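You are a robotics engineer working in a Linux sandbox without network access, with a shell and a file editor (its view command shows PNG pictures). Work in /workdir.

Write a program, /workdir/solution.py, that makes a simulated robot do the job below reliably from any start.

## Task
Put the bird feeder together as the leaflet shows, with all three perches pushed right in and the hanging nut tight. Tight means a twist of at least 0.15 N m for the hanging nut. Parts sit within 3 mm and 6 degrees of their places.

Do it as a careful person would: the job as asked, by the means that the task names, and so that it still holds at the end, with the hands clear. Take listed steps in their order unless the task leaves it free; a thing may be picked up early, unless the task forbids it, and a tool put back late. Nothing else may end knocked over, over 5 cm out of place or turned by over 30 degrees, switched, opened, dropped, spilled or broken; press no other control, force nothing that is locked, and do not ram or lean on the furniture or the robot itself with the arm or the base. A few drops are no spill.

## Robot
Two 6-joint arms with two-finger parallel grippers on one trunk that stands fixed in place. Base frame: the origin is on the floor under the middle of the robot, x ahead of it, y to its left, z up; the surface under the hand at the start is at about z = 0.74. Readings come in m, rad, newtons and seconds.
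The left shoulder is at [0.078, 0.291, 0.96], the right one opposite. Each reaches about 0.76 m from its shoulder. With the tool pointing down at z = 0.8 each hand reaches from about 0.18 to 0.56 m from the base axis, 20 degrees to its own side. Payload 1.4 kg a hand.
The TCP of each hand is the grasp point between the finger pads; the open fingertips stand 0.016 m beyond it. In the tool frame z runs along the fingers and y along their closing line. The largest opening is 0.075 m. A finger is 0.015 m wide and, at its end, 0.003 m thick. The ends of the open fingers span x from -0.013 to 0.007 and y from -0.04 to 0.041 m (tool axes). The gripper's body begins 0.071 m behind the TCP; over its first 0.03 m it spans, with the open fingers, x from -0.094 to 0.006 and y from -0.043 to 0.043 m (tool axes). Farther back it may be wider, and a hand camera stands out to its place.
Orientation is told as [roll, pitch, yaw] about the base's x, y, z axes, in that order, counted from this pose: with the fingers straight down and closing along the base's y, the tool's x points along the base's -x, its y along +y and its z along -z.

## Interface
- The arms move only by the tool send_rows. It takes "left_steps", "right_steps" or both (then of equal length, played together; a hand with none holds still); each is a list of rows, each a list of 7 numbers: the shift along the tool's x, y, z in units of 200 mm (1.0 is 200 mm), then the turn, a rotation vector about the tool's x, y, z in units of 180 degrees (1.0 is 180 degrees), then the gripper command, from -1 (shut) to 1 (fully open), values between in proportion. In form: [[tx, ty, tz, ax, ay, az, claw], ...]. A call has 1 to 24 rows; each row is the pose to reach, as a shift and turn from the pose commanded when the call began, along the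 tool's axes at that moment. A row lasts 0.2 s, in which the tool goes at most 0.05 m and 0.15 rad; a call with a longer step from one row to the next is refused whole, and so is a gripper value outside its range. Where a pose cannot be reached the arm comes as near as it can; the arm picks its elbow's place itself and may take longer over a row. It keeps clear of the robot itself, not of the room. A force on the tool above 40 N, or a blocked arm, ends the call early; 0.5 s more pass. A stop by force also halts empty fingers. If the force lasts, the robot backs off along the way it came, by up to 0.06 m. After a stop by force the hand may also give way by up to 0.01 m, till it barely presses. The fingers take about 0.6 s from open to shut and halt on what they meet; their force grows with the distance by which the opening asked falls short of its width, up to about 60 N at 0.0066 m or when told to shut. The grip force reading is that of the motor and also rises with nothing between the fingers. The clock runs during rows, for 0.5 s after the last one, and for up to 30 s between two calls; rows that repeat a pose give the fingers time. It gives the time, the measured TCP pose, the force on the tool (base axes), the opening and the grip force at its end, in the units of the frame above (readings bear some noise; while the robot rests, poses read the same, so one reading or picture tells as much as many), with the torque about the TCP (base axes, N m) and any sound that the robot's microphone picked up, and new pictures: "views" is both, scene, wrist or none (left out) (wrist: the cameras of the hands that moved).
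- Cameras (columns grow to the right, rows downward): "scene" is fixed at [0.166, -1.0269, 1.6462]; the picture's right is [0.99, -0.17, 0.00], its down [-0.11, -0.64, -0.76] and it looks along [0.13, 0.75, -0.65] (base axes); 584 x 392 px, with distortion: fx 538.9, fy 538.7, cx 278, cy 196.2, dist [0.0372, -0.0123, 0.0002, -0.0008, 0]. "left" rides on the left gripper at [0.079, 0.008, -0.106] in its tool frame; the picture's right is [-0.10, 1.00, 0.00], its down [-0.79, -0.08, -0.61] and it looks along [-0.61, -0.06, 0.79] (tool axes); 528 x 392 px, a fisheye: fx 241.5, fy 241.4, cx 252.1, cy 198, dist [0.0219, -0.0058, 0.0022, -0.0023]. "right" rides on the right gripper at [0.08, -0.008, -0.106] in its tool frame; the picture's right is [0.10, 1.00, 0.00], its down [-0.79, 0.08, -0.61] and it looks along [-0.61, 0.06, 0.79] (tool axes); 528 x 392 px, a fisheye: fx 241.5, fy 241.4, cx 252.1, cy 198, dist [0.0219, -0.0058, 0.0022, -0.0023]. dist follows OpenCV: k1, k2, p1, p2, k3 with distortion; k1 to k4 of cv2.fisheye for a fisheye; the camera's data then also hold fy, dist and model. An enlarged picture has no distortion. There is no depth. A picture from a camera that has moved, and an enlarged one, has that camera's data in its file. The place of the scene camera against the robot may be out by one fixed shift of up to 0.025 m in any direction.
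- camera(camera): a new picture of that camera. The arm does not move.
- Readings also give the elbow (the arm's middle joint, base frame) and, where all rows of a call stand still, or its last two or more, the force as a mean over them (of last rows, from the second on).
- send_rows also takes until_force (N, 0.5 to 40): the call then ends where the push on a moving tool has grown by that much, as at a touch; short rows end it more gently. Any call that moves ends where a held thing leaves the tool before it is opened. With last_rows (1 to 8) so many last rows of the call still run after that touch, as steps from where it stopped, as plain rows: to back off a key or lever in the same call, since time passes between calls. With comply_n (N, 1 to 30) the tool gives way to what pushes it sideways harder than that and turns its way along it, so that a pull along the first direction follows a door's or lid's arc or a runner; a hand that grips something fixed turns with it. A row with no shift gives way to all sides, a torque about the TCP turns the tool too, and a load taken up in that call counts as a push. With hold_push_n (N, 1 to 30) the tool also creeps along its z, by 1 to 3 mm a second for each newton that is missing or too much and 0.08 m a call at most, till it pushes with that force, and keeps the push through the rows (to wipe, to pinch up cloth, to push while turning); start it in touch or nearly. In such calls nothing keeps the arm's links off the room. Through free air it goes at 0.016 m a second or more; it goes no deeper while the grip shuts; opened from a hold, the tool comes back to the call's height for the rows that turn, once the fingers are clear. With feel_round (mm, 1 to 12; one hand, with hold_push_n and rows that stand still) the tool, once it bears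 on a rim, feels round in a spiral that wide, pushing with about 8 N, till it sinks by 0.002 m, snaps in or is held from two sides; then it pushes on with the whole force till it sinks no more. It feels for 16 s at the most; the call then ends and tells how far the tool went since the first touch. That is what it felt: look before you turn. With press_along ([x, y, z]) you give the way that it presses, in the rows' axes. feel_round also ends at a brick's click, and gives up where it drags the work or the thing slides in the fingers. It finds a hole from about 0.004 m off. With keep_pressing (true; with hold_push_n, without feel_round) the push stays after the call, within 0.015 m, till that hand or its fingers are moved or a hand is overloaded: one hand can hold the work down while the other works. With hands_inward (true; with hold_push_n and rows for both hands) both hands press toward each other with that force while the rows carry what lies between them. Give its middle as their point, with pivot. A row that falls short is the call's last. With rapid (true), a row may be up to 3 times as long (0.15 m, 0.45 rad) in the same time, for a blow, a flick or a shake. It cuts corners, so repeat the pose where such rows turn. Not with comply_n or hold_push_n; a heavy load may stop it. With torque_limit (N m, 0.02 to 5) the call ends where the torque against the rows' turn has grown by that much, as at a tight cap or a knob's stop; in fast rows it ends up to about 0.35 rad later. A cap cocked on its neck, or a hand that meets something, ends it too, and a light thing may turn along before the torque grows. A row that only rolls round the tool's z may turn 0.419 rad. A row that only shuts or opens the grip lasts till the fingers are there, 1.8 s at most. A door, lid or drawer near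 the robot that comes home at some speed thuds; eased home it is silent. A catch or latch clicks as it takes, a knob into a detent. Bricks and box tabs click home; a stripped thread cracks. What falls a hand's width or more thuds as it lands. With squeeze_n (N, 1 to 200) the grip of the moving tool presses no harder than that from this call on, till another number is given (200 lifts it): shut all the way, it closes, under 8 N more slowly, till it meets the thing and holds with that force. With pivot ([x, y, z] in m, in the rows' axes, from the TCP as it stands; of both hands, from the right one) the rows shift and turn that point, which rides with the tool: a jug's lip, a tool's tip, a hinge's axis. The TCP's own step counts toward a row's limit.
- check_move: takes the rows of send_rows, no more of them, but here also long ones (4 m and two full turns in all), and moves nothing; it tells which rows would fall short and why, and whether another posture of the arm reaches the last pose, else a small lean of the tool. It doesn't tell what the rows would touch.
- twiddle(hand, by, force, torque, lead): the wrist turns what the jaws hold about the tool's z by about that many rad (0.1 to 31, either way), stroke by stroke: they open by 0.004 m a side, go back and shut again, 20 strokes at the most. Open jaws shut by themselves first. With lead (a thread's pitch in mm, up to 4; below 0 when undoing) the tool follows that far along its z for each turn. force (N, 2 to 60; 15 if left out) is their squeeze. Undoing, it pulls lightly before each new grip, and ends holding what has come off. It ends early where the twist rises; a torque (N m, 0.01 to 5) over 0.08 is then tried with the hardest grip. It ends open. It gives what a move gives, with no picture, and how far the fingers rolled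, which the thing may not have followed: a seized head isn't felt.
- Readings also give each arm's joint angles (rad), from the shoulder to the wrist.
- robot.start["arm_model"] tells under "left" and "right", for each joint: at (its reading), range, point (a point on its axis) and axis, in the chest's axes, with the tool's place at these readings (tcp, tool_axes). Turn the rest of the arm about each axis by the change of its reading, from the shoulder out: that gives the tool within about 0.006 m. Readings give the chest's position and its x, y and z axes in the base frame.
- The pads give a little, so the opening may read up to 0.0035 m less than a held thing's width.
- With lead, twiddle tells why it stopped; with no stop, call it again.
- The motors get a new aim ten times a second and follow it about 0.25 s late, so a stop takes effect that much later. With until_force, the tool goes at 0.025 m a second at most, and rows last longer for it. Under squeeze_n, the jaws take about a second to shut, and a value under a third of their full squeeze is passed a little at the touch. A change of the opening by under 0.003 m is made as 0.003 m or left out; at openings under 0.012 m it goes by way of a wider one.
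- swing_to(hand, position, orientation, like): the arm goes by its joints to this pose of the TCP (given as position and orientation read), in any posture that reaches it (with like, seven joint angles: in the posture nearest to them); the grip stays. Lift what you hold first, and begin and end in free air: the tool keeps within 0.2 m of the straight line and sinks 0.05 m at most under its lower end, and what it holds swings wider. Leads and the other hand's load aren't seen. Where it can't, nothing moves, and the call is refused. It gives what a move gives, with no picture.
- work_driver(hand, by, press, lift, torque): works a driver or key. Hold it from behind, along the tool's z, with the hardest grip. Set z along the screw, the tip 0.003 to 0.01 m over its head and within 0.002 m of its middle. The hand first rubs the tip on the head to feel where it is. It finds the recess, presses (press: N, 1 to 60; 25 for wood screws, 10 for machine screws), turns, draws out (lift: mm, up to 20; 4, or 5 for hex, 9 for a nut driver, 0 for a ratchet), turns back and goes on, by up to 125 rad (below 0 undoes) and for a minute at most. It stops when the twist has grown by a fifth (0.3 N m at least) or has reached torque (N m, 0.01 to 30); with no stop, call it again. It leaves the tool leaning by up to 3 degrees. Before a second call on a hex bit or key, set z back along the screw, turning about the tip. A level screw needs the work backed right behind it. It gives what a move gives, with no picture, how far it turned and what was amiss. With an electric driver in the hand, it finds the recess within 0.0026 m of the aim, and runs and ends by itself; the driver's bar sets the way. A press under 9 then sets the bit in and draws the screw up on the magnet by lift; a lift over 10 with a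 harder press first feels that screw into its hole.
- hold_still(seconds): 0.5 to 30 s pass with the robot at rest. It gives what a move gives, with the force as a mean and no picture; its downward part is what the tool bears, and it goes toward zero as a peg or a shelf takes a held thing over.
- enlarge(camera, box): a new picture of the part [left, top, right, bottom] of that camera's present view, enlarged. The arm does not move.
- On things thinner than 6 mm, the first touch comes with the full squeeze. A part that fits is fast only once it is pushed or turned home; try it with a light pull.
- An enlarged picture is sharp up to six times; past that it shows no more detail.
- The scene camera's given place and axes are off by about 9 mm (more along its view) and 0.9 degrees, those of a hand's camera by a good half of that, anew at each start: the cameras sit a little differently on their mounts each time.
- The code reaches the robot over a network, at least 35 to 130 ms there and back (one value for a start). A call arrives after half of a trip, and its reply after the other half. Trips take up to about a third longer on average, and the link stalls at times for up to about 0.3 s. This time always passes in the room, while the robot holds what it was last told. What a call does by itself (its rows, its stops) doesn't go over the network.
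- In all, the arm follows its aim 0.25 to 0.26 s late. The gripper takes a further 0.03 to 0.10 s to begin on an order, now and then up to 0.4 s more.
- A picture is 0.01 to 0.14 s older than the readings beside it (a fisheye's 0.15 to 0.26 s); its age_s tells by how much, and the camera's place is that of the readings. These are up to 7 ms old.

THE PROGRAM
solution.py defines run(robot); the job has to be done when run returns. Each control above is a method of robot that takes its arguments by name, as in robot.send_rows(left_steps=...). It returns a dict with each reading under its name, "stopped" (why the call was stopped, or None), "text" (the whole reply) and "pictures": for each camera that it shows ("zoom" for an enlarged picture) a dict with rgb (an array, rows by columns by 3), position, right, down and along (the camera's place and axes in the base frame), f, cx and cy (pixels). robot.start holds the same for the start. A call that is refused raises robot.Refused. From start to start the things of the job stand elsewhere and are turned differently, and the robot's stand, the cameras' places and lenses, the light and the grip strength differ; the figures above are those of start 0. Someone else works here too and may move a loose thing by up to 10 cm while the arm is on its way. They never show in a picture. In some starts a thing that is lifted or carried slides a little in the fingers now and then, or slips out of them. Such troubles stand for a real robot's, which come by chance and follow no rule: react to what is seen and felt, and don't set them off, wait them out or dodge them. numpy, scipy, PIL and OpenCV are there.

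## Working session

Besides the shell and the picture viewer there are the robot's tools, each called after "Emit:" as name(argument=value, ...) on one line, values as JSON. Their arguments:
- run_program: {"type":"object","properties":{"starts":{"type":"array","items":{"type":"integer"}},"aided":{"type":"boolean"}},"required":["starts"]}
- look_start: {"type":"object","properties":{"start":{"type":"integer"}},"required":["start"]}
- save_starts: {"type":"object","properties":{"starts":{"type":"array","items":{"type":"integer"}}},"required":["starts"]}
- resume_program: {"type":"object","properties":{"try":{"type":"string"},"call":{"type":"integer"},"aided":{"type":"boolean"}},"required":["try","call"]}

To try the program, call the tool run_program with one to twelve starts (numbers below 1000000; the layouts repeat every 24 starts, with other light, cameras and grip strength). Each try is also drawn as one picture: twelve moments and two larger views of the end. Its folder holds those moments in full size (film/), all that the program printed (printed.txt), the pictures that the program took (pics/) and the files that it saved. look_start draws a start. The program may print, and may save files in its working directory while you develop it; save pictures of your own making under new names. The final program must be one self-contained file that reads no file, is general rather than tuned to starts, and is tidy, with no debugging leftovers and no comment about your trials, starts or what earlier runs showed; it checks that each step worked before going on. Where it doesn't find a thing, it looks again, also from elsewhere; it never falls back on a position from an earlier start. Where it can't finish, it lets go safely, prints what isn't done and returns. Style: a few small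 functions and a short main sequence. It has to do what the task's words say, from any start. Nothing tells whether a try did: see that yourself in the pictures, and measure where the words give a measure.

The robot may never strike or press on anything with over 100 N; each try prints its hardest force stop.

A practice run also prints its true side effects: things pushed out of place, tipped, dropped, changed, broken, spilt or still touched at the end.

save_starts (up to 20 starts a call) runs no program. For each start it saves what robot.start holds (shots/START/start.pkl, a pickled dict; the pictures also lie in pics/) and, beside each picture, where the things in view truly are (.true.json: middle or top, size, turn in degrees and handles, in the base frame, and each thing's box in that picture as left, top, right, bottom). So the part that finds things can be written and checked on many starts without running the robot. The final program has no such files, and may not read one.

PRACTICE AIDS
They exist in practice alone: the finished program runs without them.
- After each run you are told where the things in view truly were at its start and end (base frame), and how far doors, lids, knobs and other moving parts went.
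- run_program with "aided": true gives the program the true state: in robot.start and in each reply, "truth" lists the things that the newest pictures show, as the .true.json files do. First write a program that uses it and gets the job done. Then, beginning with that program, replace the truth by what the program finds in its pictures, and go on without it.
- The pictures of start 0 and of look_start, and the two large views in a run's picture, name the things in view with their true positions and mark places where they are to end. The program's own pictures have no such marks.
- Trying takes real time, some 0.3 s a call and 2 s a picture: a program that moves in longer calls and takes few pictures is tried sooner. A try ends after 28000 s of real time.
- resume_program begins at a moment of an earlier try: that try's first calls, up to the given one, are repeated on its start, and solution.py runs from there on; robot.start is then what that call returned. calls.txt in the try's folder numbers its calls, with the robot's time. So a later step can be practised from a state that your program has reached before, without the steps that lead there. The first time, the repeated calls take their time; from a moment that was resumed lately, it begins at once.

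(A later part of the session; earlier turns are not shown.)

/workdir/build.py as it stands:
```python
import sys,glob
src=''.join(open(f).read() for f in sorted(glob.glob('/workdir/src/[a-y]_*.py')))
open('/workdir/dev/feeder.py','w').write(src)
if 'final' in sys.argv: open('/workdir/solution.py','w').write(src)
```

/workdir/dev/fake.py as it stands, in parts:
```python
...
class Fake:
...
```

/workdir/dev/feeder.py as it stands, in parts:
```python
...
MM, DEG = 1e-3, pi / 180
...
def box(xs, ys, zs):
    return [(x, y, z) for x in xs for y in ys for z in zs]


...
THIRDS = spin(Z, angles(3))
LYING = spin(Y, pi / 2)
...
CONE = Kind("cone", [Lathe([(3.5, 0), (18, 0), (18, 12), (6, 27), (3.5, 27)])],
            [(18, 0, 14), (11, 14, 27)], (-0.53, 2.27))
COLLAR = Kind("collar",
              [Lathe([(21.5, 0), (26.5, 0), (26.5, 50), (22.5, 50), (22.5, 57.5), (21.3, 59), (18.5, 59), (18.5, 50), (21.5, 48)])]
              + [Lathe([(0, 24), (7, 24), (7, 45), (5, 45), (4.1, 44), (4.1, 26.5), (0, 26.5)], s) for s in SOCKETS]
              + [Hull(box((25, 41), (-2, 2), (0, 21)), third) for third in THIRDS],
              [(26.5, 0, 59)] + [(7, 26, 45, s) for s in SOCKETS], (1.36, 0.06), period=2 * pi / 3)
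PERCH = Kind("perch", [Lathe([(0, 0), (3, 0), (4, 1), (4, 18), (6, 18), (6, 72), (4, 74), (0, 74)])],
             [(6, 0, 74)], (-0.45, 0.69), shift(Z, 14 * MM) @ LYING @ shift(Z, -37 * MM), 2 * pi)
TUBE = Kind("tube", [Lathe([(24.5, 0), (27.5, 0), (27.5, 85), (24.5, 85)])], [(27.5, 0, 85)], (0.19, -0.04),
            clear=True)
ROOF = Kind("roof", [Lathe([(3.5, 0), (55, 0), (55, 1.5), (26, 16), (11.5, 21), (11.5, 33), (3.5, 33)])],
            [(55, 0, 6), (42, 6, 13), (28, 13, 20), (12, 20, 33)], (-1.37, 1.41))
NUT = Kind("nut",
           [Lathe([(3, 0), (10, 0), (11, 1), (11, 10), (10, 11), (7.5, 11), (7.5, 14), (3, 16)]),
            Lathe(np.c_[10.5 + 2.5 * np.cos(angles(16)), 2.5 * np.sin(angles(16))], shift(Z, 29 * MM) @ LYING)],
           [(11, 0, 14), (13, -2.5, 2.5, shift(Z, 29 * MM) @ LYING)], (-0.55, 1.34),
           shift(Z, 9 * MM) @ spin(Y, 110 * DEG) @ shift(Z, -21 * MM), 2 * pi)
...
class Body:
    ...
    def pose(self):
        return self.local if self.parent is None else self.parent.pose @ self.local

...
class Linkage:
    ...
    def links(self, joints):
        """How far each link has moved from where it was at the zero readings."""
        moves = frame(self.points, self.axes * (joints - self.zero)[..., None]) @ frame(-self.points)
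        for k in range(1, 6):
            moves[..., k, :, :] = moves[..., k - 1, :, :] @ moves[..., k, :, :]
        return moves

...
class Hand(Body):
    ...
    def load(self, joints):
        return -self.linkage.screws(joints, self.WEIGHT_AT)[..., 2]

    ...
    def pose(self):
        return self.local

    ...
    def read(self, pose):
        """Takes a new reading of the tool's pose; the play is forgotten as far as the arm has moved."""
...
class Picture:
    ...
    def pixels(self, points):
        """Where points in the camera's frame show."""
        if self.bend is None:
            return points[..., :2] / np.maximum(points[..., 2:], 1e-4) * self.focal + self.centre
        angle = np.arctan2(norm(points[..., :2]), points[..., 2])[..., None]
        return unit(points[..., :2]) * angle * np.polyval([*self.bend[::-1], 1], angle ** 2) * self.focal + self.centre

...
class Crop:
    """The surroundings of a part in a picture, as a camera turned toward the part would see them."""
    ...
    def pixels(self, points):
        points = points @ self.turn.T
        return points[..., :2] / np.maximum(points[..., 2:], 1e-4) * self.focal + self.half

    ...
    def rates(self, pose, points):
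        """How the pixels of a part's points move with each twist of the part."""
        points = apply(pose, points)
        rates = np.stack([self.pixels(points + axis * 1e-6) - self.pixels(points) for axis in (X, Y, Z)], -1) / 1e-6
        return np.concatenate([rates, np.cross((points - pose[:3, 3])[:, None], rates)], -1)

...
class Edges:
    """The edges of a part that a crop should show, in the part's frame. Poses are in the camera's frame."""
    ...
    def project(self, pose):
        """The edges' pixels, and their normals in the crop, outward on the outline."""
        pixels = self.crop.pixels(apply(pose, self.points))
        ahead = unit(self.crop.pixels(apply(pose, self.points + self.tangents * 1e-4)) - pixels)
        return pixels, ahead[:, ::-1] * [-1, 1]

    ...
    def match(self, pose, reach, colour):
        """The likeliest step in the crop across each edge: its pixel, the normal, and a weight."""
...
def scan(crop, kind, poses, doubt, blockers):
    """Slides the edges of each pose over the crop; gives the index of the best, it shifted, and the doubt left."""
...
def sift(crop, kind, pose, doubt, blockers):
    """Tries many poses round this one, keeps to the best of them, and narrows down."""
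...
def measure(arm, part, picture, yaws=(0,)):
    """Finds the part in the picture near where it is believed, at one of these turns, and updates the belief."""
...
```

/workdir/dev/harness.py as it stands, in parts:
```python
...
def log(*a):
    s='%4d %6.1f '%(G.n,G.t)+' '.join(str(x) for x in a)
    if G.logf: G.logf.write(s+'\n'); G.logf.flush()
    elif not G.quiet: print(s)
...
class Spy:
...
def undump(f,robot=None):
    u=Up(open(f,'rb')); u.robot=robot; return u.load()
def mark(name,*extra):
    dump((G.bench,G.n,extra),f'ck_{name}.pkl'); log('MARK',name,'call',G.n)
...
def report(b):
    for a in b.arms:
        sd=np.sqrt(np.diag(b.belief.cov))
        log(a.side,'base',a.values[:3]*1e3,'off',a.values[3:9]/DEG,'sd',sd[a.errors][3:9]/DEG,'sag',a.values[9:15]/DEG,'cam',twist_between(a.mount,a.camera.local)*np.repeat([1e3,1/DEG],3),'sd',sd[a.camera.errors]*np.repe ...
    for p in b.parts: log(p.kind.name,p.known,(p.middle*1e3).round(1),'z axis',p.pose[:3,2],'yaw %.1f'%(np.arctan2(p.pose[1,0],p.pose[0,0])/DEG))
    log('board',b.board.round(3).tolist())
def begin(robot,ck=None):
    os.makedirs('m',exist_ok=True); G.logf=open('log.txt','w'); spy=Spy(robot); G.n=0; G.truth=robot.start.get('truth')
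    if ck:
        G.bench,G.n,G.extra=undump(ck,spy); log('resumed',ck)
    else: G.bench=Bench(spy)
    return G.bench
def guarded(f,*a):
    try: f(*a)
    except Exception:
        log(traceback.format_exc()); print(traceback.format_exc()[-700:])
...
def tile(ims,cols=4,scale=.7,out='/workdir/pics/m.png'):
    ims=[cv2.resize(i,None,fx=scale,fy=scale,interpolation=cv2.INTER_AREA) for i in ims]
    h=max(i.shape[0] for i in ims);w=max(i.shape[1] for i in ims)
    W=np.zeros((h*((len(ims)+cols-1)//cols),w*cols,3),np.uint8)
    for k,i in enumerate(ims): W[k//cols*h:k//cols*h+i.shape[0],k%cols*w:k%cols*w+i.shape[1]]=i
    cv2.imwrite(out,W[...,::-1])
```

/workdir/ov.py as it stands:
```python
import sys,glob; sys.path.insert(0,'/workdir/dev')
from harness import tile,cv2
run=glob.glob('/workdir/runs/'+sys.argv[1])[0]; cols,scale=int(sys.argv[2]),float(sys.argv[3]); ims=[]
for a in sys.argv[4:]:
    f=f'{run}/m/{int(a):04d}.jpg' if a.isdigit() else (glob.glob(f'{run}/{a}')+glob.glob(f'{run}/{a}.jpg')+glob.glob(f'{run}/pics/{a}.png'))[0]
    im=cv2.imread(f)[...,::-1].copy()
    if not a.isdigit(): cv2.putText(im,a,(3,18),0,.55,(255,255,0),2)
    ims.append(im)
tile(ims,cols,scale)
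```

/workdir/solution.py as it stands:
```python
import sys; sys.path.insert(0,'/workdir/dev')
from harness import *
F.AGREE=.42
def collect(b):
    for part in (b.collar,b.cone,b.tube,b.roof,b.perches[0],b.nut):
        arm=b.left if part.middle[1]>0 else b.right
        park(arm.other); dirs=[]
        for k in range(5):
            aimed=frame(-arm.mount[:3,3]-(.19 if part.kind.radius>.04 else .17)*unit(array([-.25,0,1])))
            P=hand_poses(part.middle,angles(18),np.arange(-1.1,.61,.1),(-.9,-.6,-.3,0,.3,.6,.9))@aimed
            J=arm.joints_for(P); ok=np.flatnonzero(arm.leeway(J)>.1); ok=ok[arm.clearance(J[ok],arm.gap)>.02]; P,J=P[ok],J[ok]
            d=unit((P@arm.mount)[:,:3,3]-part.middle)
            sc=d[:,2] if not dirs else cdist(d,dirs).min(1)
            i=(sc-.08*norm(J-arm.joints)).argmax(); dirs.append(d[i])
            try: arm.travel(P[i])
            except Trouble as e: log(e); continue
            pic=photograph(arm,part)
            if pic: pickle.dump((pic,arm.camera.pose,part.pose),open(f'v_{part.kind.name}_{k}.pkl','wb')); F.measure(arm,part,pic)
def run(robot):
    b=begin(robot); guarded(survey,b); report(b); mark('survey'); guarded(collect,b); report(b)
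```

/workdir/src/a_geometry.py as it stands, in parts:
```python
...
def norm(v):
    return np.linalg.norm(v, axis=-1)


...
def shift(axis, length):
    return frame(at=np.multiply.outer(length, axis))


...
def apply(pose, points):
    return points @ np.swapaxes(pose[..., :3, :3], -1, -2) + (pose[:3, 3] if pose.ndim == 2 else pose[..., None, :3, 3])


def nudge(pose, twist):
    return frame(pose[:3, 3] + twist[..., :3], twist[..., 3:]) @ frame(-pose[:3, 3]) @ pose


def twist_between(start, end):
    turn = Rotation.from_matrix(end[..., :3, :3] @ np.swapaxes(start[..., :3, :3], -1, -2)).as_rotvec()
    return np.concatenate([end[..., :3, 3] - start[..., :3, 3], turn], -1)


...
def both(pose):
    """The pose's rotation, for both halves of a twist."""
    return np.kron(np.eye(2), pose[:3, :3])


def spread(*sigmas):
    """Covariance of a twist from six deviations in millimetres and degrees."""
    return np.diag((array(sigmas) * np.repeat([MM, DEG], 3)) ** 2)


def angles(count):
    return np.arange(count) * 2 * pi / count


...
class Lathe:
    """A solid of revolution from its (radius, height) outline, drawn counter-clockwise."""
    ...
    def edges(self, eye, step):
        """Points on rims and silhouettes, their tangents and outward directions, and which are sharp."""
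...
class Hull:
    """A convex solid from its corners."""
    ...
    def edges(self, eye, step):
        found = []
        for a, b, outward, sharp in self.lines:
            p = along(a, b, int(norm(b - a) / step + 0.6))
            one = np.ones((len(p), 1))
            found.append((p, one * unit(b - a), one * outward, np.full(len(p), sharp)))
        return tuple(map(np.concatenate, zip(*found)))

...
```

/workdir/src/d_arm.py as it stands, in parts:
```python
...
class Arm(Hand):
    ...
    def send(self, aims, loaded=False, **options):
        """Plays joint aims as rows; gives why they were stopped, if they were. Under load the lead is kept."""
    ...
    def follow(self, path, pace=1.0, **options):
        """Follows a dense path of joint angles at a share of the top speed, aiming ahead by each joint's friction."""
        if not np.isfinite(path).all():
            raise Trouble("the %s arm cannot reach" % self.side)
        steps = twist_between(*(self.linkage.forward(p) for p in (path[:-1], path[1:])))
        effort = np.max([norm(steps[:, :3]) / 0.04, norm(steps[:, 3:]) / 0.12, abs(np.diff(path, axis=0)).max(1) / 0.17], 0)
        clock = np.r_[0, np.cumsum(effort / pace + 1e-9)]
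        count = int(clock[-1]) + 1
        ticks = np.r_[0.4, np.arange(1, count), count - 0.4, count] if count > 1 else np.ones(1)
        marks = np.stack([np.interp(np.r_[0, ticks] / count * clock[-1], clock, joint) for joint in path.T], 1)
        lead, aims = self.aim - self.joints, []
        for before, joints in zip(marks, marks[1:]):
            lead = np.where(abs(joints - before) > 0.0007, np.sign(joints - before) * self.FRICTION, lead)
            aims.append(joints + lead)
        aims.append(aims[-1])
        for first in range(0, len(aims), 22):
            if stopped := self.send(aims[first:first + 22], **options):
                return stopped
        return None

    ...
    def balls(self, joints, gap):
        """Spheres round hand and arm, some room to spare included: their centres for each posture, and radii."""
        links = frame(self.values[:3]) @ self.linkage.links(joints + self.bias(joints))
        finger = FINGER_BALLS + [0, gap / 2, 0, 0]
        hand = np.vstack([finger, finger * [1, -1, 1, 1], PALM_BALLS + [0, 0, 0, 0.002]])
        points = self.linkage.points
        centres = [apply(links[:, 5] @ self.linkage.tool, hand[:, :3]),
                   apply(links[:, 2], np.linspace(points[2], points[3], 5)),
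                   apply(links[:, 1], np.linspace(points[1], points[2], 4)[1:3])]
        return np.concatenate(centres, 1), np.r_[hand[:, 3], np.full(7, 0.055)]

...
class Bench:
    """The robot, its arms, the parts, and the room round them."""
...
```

```bash
cd /workdir; grep -v '^ *File\|^    \|^Trace' runs/009_start8/log.txt | cut -c1-250 | head -70
```

```text
   7   16.5 see L dish ok agree 0.87 chi 4.5 size 132 [-21.8 -23.2  11.7  -0.5  -2.9   0.5] 1.2s
   9   22.8 see L dish ok agree 0.87 chi 1.2 size 200 [-4.6  4.6 -3.   0.1  0.1 -0. ] 0.5s
  11   26.5 see L dish ok agree 0.91 chi 5.6 size 200 [-2.   2.1  0.9  0.3  0.8 -0. ] 0.5s
  14   36.7 see L dish ok agree 0.97 chi 13.8 size 200 [-2.1 -6.1  5.4 -0.6 -0.4 -0.1] 0.5s
  16   42.4 see L dish ok agree 0.87 chi 3.6 size 200 [-0.1 -1.5  2.9 -0.1  0.2  0.1] 0.5s
  23   55.6 see R dish ok agree 0.87 chi 5.1 size 115 [18.5 -5.3 -9.  -4.4 -0.5  3.7] 0.7s
  25   59.4 see R dish ok agree 0.94 chi 6.3 size 200 [-1.7 -2.2  8.2 -0.7  0.5  0.4] 0.6s
  28   68.0 see R dish ok agree 0.79 chi 2.2 size 187 [-1.5  1.4 -1.6  0.4  0.8  0. ] 0.7s
  30   71.7 see R dish ok agree 0.96 chi 2.0 size 200 [ 0.4 -0.9 -1.4  0.2  0.   0. ] 0.6s
  37   81.7 see L roof ok agree 0.90 chi 1.1 size 71 [ 0.6 -9.6 -1.1  0.  -0.1 -0. ] 0.3s
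  38   81.7 see L cone NO agree 0.41 chi 0.4 size 65 [-0.4  0.3  1.1  0.   0.   0. ] 0.2s
  39   81.7 see L tube ok agree 0.89 chi 7.2 size 79 [17.9  1.4 -4.   0.1  0.3 -0. ] 0.3s
  40   81.7 see L perch ok agree 0.97 chi 1.3 size 58 [-7.2 -6.5 -0.5  0.  -0.7  1.1] 0.8s
  41   81.7 see L perch ok agree 0.77 chi 0.7 size 46 [-6.7 -0.8 -0.   0.  -0.6  0.9] 0.6s
  42   81.7 see L perch ok agree 0.89 chi 1.1 size 49 [ 8.2  0.2 -0.9  0.  -0.8  1.4] 1.1s
  43   81.7 see L nut ok agree 0.62 chi 6.2 size 34 [  1.5 -13.1   0.9  -3.7   0.5   5.6] 1.2s
  46   92.0 see L collar ok agree 0.44 chi 9.5 size 135 [-2.4 -3.   4.9 -0.1  0.2  3.2] 1.2s
  47   92.0 see L cone ok agree 0.45 chi 1.9 size 71 [ 3.5 -2.8  1.8 -0.   0.  -0. ] 0.4s
  47   92.0 left base [11.59  3.67  2.42] off [-0.06  0.3   0.38  2.03 -0.08 -0.01] sd [0.48 0.46 0.45 0.39 0.1  0.5 ] sag [ 0.   -0.02 -0.53  5.13  3.84  0.  ] cam [ 4.56 -0.13  4.7   0.24  0.24  0.  ] sd [0.49 1.13 1.3  0.1  0.09 0.46]
  47   92.0 right base [-11.6   -3.68   0.67] off [ 0.18  0.17  0.04 -3.4   0.31  4.45] sd [0.48 0.55 0.54 0.54 0.12 0.52] sag [ 0.    0.34 -0.06  4.05  4.11 -0.  ] cam [ 0.52 -1.29  1.71 -0.17 -0.81  0.2 ] sd [0.68 1.17 1.58 0.14 0.11 0.47]
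  47   92.0 dish True [409.3  -0.9 839.5] z axis [0. 0. 1.] yaw 60.5
  47   92.0 roof True [249.6  18.  765.5] z axis [-0.  0.  1.] yaw -0.0
  47   92.0 collar True [280.9 289.4 778.5] z axis [0. 0. 1.] yaw 13.2
  47   92.0 cone True [361.3 179.3 762.5] z axis [0. 0. 1.] yaw -0.0
  47   92.0 tube True [477.7 311.  791.5] z axis [-0. -0.  1.] yaw -0.0
  47   92.0 perch True [ 323.  -169.4  761.9] z axis [-1.   -0.02 -0.01] yaw 1.5
  47   92.0 perch True [ 323.5 -288.5  762.2] z axis [-1.   -0.02 -0.01] yaw 1.2
  47   92.0 perch True [ 323.4 -230.2  761.3] z axis [-1.   -0.03 -0.02] yaw 2.0
  47   92.0 nut True [ 523.5 -367.9  759.8] z axis [ 0.09 -0.95 -0.28] yaw 98.1
  47   92.0 board [[0.208, -0.42], [0.548, 0.42]]
  47   92.0 MARK survey call 47
  49   97.6 see L collar ok agree 0.52 chi 35.4 size 200 [-2.4 -4.7  5.  -0.2 -0.   0.1] 0.5s
  51  102.6 see L collar ok agree 0.43 chi 12.8 size 200 [ 1.6 -1.9 -2.9 -0.3  0.  -0.9] 0.6s
  53  106.8 see L collar ok agree 0.55 chi 27.6 size 192 [ 2.5 -4.4  2.2  0.4  0.3  0.3] 0.6s
  56  115.5 see L collar ok agree 0.43 chi 14.5 size 200 [-4.3  2.9 -0.7  0.1  0.3 -0.1] 0.9s
  58  119.4 see L collar ok agree 0.50 chi 4.1 size 194 [ 0.4 -0.1  1.3  0.2  0.1 -0.1] 0.7s
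  60  123.1 see L cone NO agree 0.89 chi 43.3 size 182 [ 0.6 -5.7  3.9 -0.2 -0.1 -0.3] 0.2s
  62  127.3 see L cone ok agree 0.57 chi 6.4 size 177 [-0.4 -3.   0.2  0.2  0.1 -0.1] 0.4s
  63  133.0   reply send_rows None ['the left forearm leant on something, up to 14 N']
  63  133.0 REFUSED send_rows row 1 steps farther than a row can; nothing moved
  63  133.0 Traceback (most recent call last):
Refused: row 1 steps farther than a row can; nothing moved

  63  133.0 left base [11.76  3.61  3.09] off [-0.18  0.11  0.24  2.41 -0.28 -0.26] sd [0.47 0.37 0.29 0.28 0.07 0.48] sag [ 0.    0.34 -1.22  7.31  2.8  -0.  ] cam [ 2.92 -0.02  8.76  0.15  0.19  0.01] sd [0.34 1.06 0.61 0.08 0.07 0.46]
  63  133.0 right base [-11.77  -3.61   0.72] off [ 0.09  0.18  0.03 -3.38  0.33  4.46] sd [0.48 0.55 0.54 0.54 0.12 0.52] sag [ 0.    0.35 -0.08  4.07  4.12 -0.  ] cam [ 0.53 -1.3   1.68 -0.17 -0.82  0.2 ] sd [0.68 1.17 1.58 0.14 0.11 0.47]
  63  133.0 dish True [409.5  -1.5 839.5] z axis [0. 0. 1.] yaw 60.4
  63  133.0 roof True [250.4  17.5 765.5] z axis [-0.  0.  1.] yaw -0.0
  63  133.0 collar True [281.6 286.3 778.5] z axis [0. 0. 1.] yaw 12.8
  63  133.0 cone True [361.5 175.6 762.5] z axis [ 0. -0.  1.] yaw -0.0
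  63  133.0 tube True [479.4 309.4 791.5] z axis [-0.  0.  1.] yaw 0.0
  63  133.0 perch True [ 322.9 -170.3  761.9] z axis [-1.   -0.02 -0.01] yaw 1.3
  63  133.0 perch True [ 322.8 -289.6  762.4] z axis [-1.   -0.01 -0.01] yaw 1.0
  63  133.0 perch True [ 323.  -231.2  761.4] z axis [-1.   -0.02 -0.01] yaw 1.8
  63  133.0 nut True [ 522.6 -370.   759.9] z axis [ 0.09 -0.96 -0.28] yaw 97.9
  63  133.0 board [[0.208, -0.42], [0.548, 0.42]]
```

View /workdir/runs/009_start8/film.png

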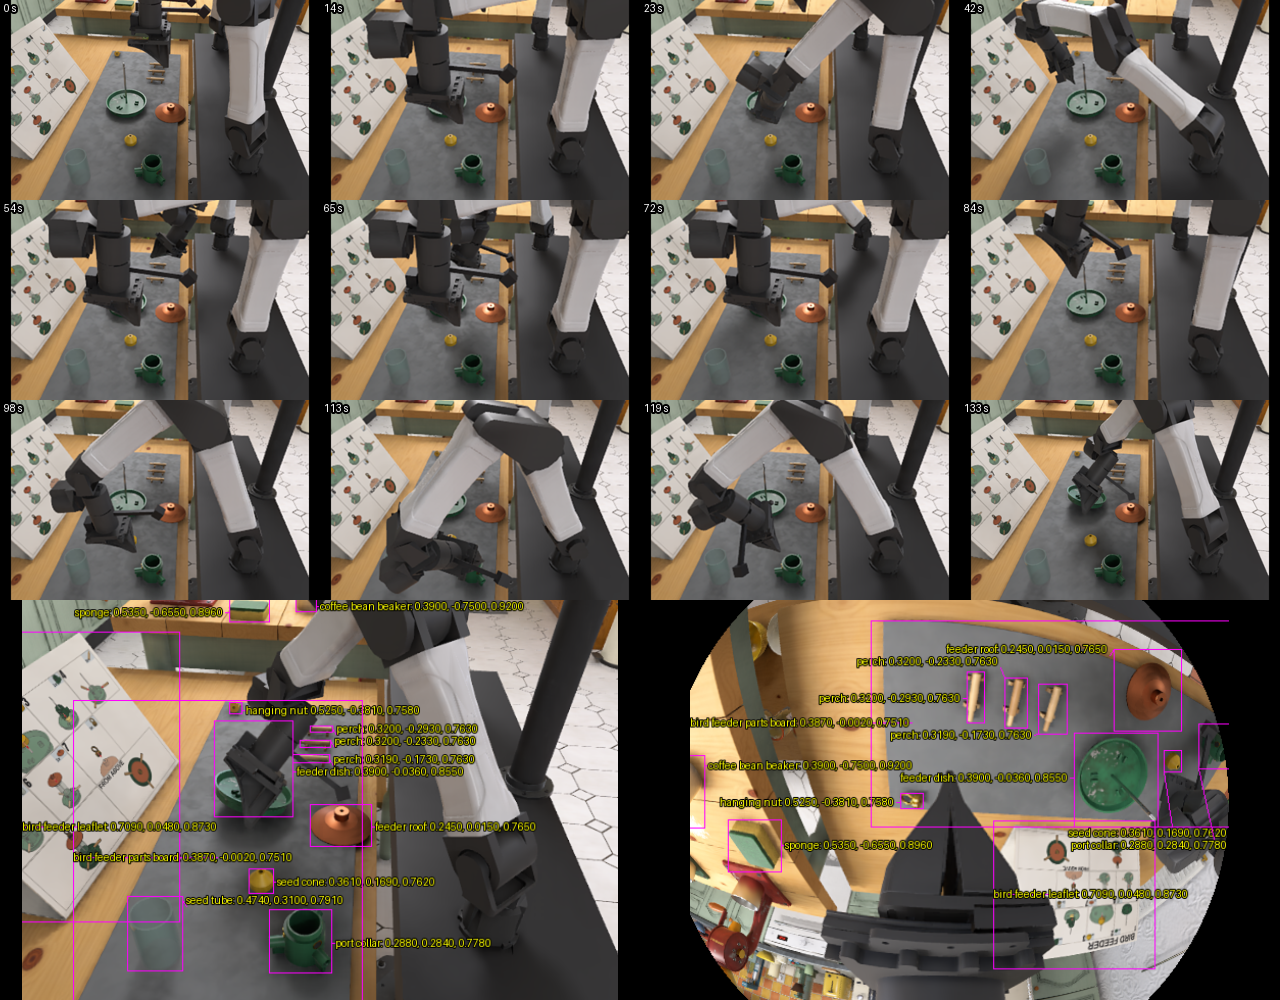

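```bash
cd /workdir; python3 - <<'E'
s=open('src/d_arm.py').read()
s=s.replace("""        points = self.linkage.points
        centres = [apply(links[:, 5] @ self.linkage.tool, hand[:, :3]),
""","""        points, outward = self.linkage.points, self.linkage.axes[4]
        centres = [apply(links[:, 5] @ self.linkage.tool, hand[:, :3]),
                   apply(links[:, 3], array([self.linkage.wrist + 0.068 * outward, points[3] + 0.045 * outward])),
""").replace("np.full(7, 0.055)","np.full(9, 0.052)")
s=s.replace("""            if stopped := self.send(aims[first:first + 22], **options):""","""            if stopped := self.send(aims[first:first + 22], first + 22 < len(aims), **options):""")
s=s.replace("aims.append(aims[-1])","aims += aims[-1:] * (3 if count > 3 else 1)")
open('src/d_arm.py','w').write(s)
E
python3 build.py; cat > /tmp/t.py <<'E'
import sys; sys.path.insert(0,'/workdir/dev')
from fake import *
ims=[]
for n in (8,1):
    f=Fake(n); b=Bench(Spy(f)); c=f.start['pictures']['scene']; im=cv2.resize(c['rgb'],None,fx=2,fy=2,interpolation=cv2.INTER_CUBIC)
    a=b.left if c['position'][1]>0 else b.right
    C,r=a.balls(a.joints[None],a.gap); x=(C[0]-c['position'])@array([c['right'],c['down'],c['along']]).T; u=(x[:,:2]/x[:,2:]*c['f']+[c['cx'],c['cy']])*2
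    for p,s in zip(u,r/x[:,2]*c['f']*2): cv2.circle(im,tuple(p.astype(int).tolist()),int(s),(255,0,0),1,cv2.LINE_AA)
    m=u.mean(0).astype(int); x0=int(np.clip(m[0]-330,0,1168-660)); y0=int(np.clip(m[1]-330,0,784-520)); ims.append(im[y0:y0+520,x0:x0+660])
tile(ims,2,1)
E
python3 /tmp/t.py; python3 - <<'E'
import sys; sys.path.insert(0,'/workdir/dev')
from harness import *
b,n,_=undump('runs/009_start8/ck_survey.pkl'); print(b.left.linkage.axes[4],b.left.linkage.points[4]-b.left.linkage.wrist)
E
python3 ov.py 009_start8 4 .62 38 47 60 62 49 51 53 56; cp pics/m.png pics/m2.png; python3 /tmp/t.py
```

```text
[ 0.75 -0.67  0.01] [ 0.03 -0.03  0.  ]
```

View /workdir/pics/m.png

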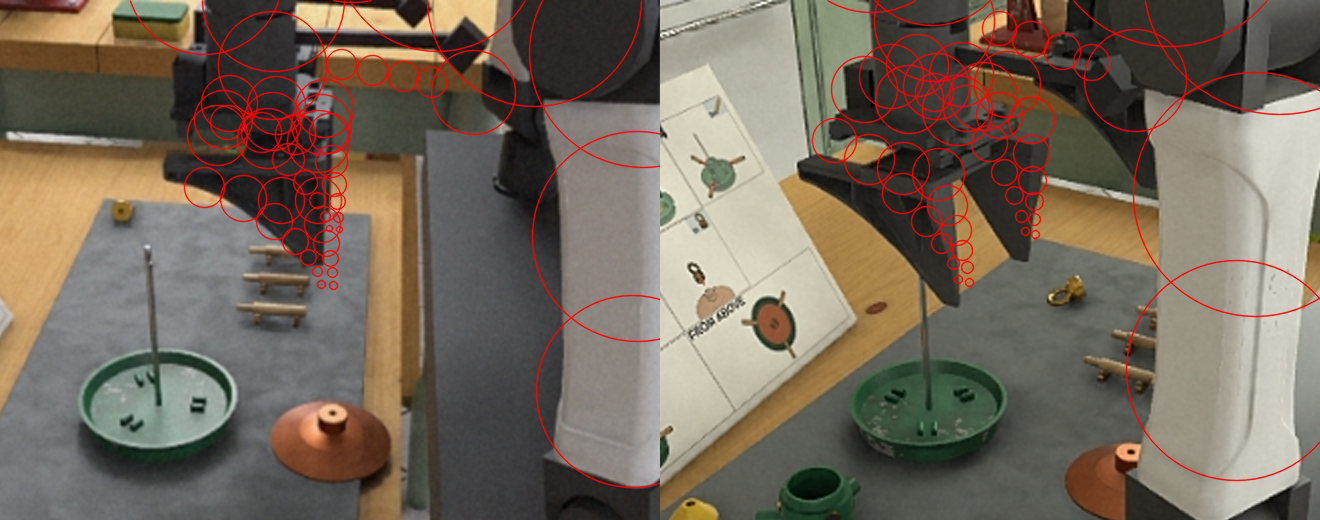

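View /workdir/pics/m2.png

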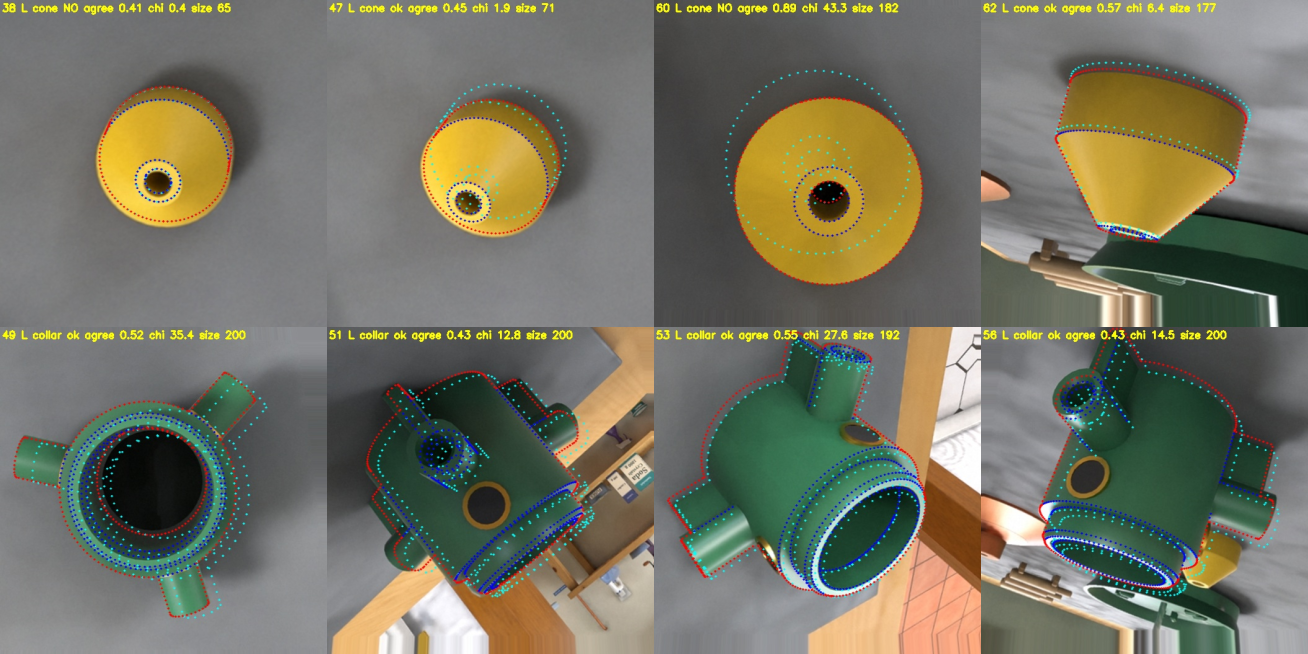

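```bash
cd /workdir; python3 - <<'E'
s=open('solution.py').read()
s=s.replace("; F.measure(arm,part,pic)","; log(part.kind.name,k,'creep',(arm.pose[:3,3]-p0)*1e3)").replace("            pic=photograph","            p0=arm.pose[:3,3]; pic=photograph").replace("(b.collar,b.cone,","(b.cone,")
s=s.replace("b=begin(robot); guarded(survey,b); report(b); mark('survey'); guarded(collect,b); report(b)","b=begin(robot,'/workdir/runs/009_start8/ck_survey.pkl'); guarded(collect,b); report(b)")
open('solution.py','w').write(s)
E
```

```text
(no output)
```

Emit:
resume_program(try="009_start8", call=47)

```text
start 8: the program ran to its end; ended at 224 s after 56 calls; force stops 0; side effects: none; picture: runs/010_start8/film.png
truly, at the start (base frame, m): feeder dish middle [0.407, -0.002, 0.84], turned -90.0 degrees; seed cone middle [0.361, 0.169, 0.762], turned 133.0 degrees; port collar middle [0.288, 0.284, 0.778], turned 103.0 degrees; perch middle [0.319, -0.173, 0.763], turned -90.0 degrees; perch middle [0.32, -0.233, 0.763], turned -90.0 degrees; perch middle [0.32, -0.293, 0.763], turned -90.0 degrees; seed tube middle [0.474, 0.31, 0.791], turned 110.0 degrees; feeder roof middle [0.245, 0.015, 0.765], turned -120.0 degrees; hanging nut middle [0.525, -0.381, 0.758], turned 7.0 degrees; bird feeder parts board middle [0.387, -0.002, 0.751], turned -90.0 degrees
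truly, at the end (base frame, m): feeder dish middle [0.407, -0.002, 0.84], turned -90.0 degrees; seed cone middle [0.361, 0.169, 0.762], turned 133.0 degrees; port collar middle [0.288, 0.284, 0.778], turned 103.0 degrees; perch middle [0.319, -0.173, 0.763], turned -90.0 degrees; perch middle [0.32, -0.233, 0.763], turned -90.0 degrees; perch middle [0.32, -0.293, 0.763], turned -90.0 degrees; seed tube middle [0.474, 0.31, 0.791], turned 110.0 degrees; feeder roof middle [0.245, 0.015, 0.765], turned -120.0 degrees; hanging nut middle [0.525, -0.381, 0.758], turned 7.0 degrees; sponge middle [0.535, -0.655, 0.896]; bird feeder parts board middle [0.387, -0.002, 0.751], turned -90.0 degrees; bird feeder leaflet middle [0.709, 0.048, 0.873], turned -95.0 degrees
```

```bash
cd /workdir; grep creep runs/010_start8/log.txt | awk '{print $3,$4,$6,$7,$8,$9}' | tr '\n' ';'; echo; head -3 runs/010_start8/calls.txt; cat > /tmp/t.py <<'E'
import sys; sys.path.insert(0,'/workdir/dev')
from fake import *
ims=[]
for k in (TUBE,ROOF,PERCH,NUT):
  for i in range(5):
    try: pic,C,P=pickle.load(open(f'runs/010_start8/v_{k.name}_{i}.pkl','rb'))
    except: continue
    c=Crop(pic,k,inv(C)@P,.006); ims.append(cv2.resize(np.clip(c.rgb,0,255).astype(np.uint8),(300,300),interpolation=cv2.INTER_AREA) if k is not TUBE else cv2.resize(pic.rgb,(300,300),interpolation=cv2.INTER_AREA))
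tile(ims,5,1)
E
python3 /tmp/t.py
```

```text
cone 0 [ 0.04 -0.47 -0.09];cone 1 [ 0.11 0.42 -1.3;cone 2 [-0.77 -1.09 -0.6 ];cone 3 [-0.28 -0.9 -0.25] ;cone 4 [-0.48 0.22 -0.61] ;tube 0 [ 0.22 -0.45 -0.21];tube 1 [-0.43 -1.18 -0.9 ];tube 2 [-0.94 0.29 -1.19] ;tube 3 [-0.96 -0.38 -0.68] ;tube 4 [ 0.25 0.37 -0.68];roof 0 [ 0.31 -0.31 0.14];roof 1 [ 0.89 0.28 -1.32];roof 2 [ 0.92 -0.13 -0.56];roof 3 [ 0.18 0.65 -0.59];roof 4 [-0.33 -0.23 -0.22] ;perch 0 [0.21 0.13 0. ];perch 1 [-0.11 -0.65 -0.22] ;perch 2 [-0.04 0.79 -0.12] ;perch 3 [ 0.21 0.62 -0.36];perch 4 [0.49 0.04 0.29] ;nut 0 [ 0.17 0.29 -0.2;nut 1 [ 0.1 0.9 -0.57];nut 2 [-0.5 0.11 -0.01] ;nut 3 [ 0.02 -0.35 -0.04];nut 4 [-0.3 0.55 0.41] ;
1 4.6 s send_rows
2 7.2 s send_rows
3 12.1 s send_rows
```

View /workdir/pics/m.png

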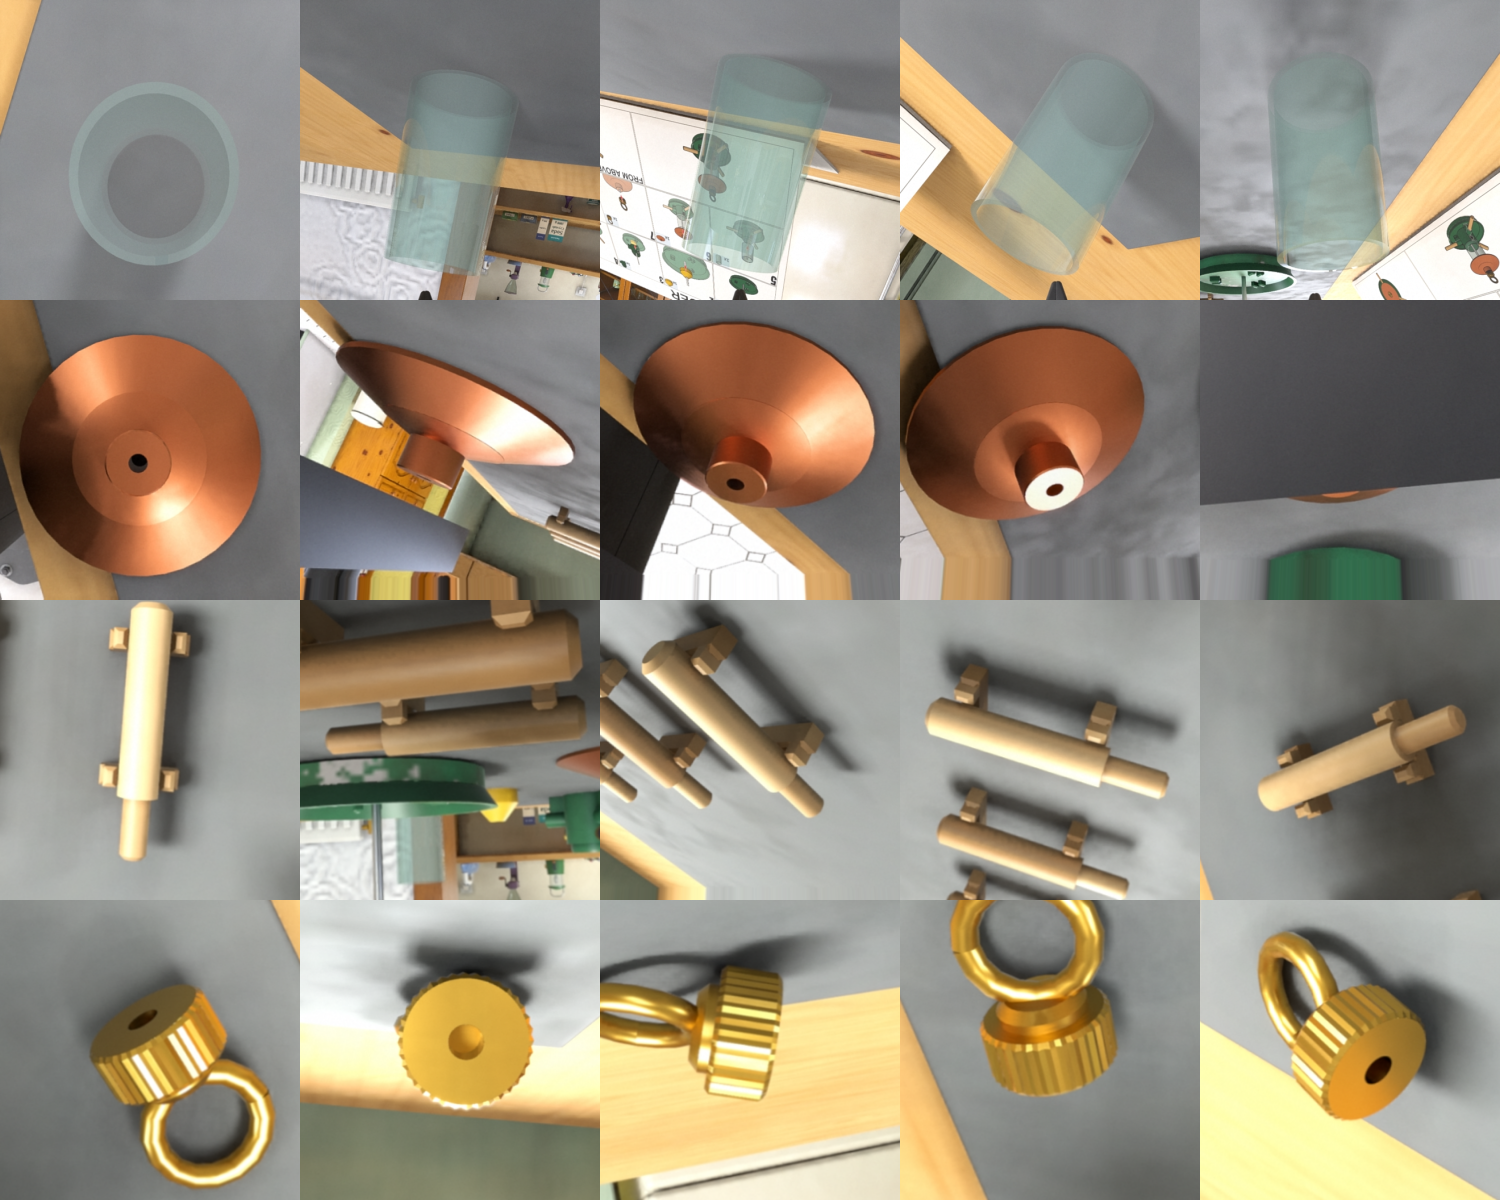

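```bash
cd /workdir; cat > dev/sfit.py <<'E'
from harness import *
from types import SimpleNamespace as NS
def show(crop,kind,T,n=500,sp=5,gain=1.):
    im=cv2.resize(np.clip(crop.rgb*gain,0,255).astype(np.uint8),(n,n),interpolation=cv2.INTER_CUBIC); k=n/len(crop.rgb); e=Edges(crop,kind,T,[],sp)
    for u,o in zip(e.project(T)[0],e.outline): cv2.circle(im,tuple(np.round(((u+.5)*k-.5)*16).astype(int).tolist()),14,(255,0,0) if o else (0,0,255),-1,cv2.LINE_AA,4)
    return im
def shapefit(kind0,make,par,free,views,rounds=(8,6,5,4,3,3,2,2,2),sig=(4,4,4,2,2,3)):
    import copy
    from scipy.spatial import cKDTree
    def K(p): k=copy.copy(kind0); k.solids=make(NS(**p)); return k
    par=dict(par); Ts=[];crops=[];P0=[]
    for pic,C,P in views:
        T=inv(C)@P; D=both(C).T@spread(*sig)@both(C); k=K(par); crop=Crop(pic,k,T,.012)
        _,T1,D2=scan(crop,k,T[None],D,[]); T1=sift(crop,k,T1,D2,[]); Ts.append(T1); crops.append(Crop(pic,k,T1,.003)); P0.append((T,inv(D)))
    nf=len(free)
    for reach in rounds:
        H=np.zeros((nf+6*len(Ts),)*2); g=np.zeros(len(H)); k=K(par); Kd=[K({**par,f:par[f]+1e-4}) for f in free]; ag=[]
        for i,(crop,T) in enumerate(zip(crops,Ts)):
            e=Edges(crop,k,T,[],4.00317); q,n,w=e.match(T,reach,k.colour); eye=inv(T)[:3,3]; step=max(norm(eye-k.middle)/crop.focal*4.00317,.6*MM)
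            f=lambda P:((crop.pixels(apply(T,P))-q)*n).sum(1); r=f(e.points); J=np.zeros((len(r),nf+6))
            for j,kd in enumerate(Kd):
                Q=np.concatenate([x.edges(eye,step)[0] for x in kd.solids]); dd,ix=cKDTree(Q).query(e.points); J[:,j]=np.where(dd<1e-6,(f(Q[ix])-r)/1e-4,0)
            J[:,nf:]=(crop.rates(T,e.points)*n[...,None]).sum(1); ag.append(np.average((abs(r)<1.2)*w,weights=.3+e.outline))
            w=.2*w/(max(.6,reach*.25)**2+r*r); ix=np.r_[:nf,nf+6*i:nf+6*i+6]
            H[np.ix_(ix,ix)]+=J.T@(J*w[:,None]); g[ix]+=J.T@(w*r); H[np.ix_(ix[nf:],ix[nf:])]+=P0[i][1]; g[ix[nf:]]+=P0[i][1]@twist_between(P0[i][0],T)
        H[:nf,:nf]+=np.eye(nf)*1; d=-solve(H,g)
        for f,x in zip(free,d): par[f]+=x
        Ts=[nudge(T,d[nf+6*i:nf+6*i+6]) for i,T in enumerate(Ts)]
    print(kind0.name,{k:round(float(v),2) for k,v in par.items()},'\n sd',np.sqrt(np.diag(inv(H)))[:nf],'agree',array(ag),'\n range ratio',(array([norm(T[:3,3])/norm(p[0][:3,3]) for T,p in zip(Ts,P0)])*100).round(1))
    return par,[show(c,K(par),T) for c,T in zip(crops,Ts)]
def V(name,ix,run='010_start8'): return [pickle.load(open(f'/workdir/runs/{run}/v_{name}_{i}.pkl','rb')) for i in ix]
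E
cat > /tmp/t.py <<'E'
import sys; sys.path.insert(0,'/workdir/dev')
from sfit import *
ims=[]
def go(kind,make,par,fixed,views,pick,**k):
    p,im=shapefit(kind,make,par,[x for x in par if x not in fixed],views,**k); ims.extend(im[i] for i in pick)
go(CONE,lambda p:[Lathe([(p.rh,0),(p.r,0),(p.r,p.h1),(p.rt,p.h),(p.rh,p.h)])],dict(r=19,h1=12,rt=6.3,h=27,rh=3.7),['h'],V('cone',range(5)),[1])
go(COLLAR,lambda p:[Lathe([(p.rib,0),(p.r,0),(p.r,p.h1),(p.rs,p.h1),(p.rs,p.h2),(p.rc,p.h),(p.ri,p.h),(p.ri,p.hi),(p.rib,p.hi-.01)])]+[Lathe([(0,24),(p.sr,24),(p.sr,p.sl),(p.sc,p.sl),(p.sh,p.sl-p.sd),(p.sh,26.5),(0,26.5)],s) for s in THIRDS@shift(Z,p.sz*MM)@LYING]+[Hull(box((25,p.f1),(-p.ft,p.ft),(0,21)),t) for t in THIRDS],
 dict(rib=22,r=27.5,h1=50,rs=23.5,h2=57.5,rc=22.3,h=59,ri=19.5,hi=50,sr=7.3,sl=46.5,sc=5.2,sh=4.2,sd=1,sz=27,f1=42.5,ft=2.2),['h'],V('collar',range(5),'009_start8'),[0,1,2,3])
go(TUBE,lambda p:[Lathe([(p.ri,0),(p.r,0),(p.r,p.h),(p.ri,p.h)])],dict(ri=24.5,r=27.5,h=85),['h'],V('tube',range(5)),[3])
go(ROOF,lambda p:[Lathe([(p.rh,0),(p.r,0),(p.r,p.e),(p.r1,p.h1),(p.rk,p.h2),(p.rk,p.h),(p.rh,p.h)])],dict(r=55,e=2,r1=28,h1=14,rk=12,h2=21,h=33,rh=3.5),['r'],V('roof',range(4)),[1,2])
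go(PERCH,lambda p:[Lathe([(0,0),(p.rt0,0),(p.rt,p.c1),(p.rt,p.lt),(p.r,p.lt),(p.r,p.L-p.c2),(p.re,p.L),(0,p.L)])],dict(r=6,rt=4,rt0=3,lt=18,L=74,c1=1.5,c2=2,re=4),['L'],V('perch',[0,2,3,4]),[2],sig=(4,4,3,2,2,2))
go(NUT,lambda p:[Lathe([(p.rh,0),(p.r-1,0),(p.r,1),(p.r,p.h-1),(p.r-1,p.h),(p.rn,p.h),(p.rn,p.hn),(p.rn2,p.hn2),(0,p.hn2)][:-1]+[(p.rh,p.hn2)]),Lathe(np.c_[p.R+p.t*np.cos(angles(16)),p.t*np.sin(angles(16))],shift(Z,p.z*MM)@LYING)],dict(rh=3.2,r=12,h=12,rn=8,hn=15,rn2=6,hn2=16.5,R=11,t=2.6,z=29),[],V('nut',range(5)),[0,2,4],sig=(5,5,2,6,6,8))
tile(ims,4,.76)
E
python3 /tmp/t.py
```

```text
cone {'r': 19.0, 'h1': 11.96, 'rt': 6.51, 'h': 27.0, 'rh': 3.62} 
 sd [0.02 0.02 0.02 0.02] agree [0.95 0.75 0.98 0.97 0.93] 
 range ratio [102.2 106.4  98.5  99.4 103.1]
collar {'rib': 20.95, 'r': 28.07, 'h1': 49.76, 'rs': 23.9, 'h2': 57.06, 'rc': 22.88, 'h': 59.0, 'ri': 20.38, 'hi': 50.28, 'sr': 7.68, 'sl': 47.85, 'sc': 5.06, 'sh': 4.12, 'sd': 2.07, 'sz': 25.92, 'f1': 43.8, 'ft': 2.31} 
 sd [0.07 0.03 0.03 0.03 0.06 0.04 0.03 0.07 0.02 0.06 0.06 0.24 0.92 0.05 0.06 0.05] agree [0.81 0.64 0.66 0.51 0.68] 
 range ratio [101.9 101.  103.  103.1 104.5]
tube {'ri': 24.26, 'r': 27.19, 'h': 85.0} 
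 sd [0.06 0.06] agree [0.93 0.86 0.83 0.87 0.8 ] 
 range ratio [101.9 101.1  99.2 100.9 101.1]
roof {'r': 55.0, 'e': 1.86, 'r1': 28.84, 'h1': 13.0, 'rk': 12.6, 'h2': 17.83, 'h': 32.43, 'rh': 3.26} 
 sd [0.09 0.54 0.28 0.04 0.13 0.12 0.08] agree [0.78 0.79 0.89 0.89] 
 range ratio [100.2 103.7 102.3 101.8]
perch {'r': 6.06, 'rt': 4.01, 'rt0': 2.75, 'lt': 18.09, 'L': 74.0, 'c1': 1.15, 'c2': 2.03, 're': 3.96} 
 sd [0.02 0.03 0.1  0.09 0.09 0.08 0.11] agree [0.85 0.86 0.87 0.91] 
 range ratio [ 99.6 100.5 102.2 100. ]
nut {'rh': 3.05, 'r': 12.46, 'h': 11.62, 'rn': 8.76, 'hn': 13.64, 'rn2': 6.62, 'hn2': 15.47, 'R': 11.32, 't': 2.5, 'z': 26.73} 
 sd [0.04 0.09 0.08 0.07 0.1  0.07 0.11 0.08 0.02 0.18] agree [0.76 0.35 0.84 0.71 0.76] 
 range ratio [ 99.9 104.5  96.   92.  101.4]
```

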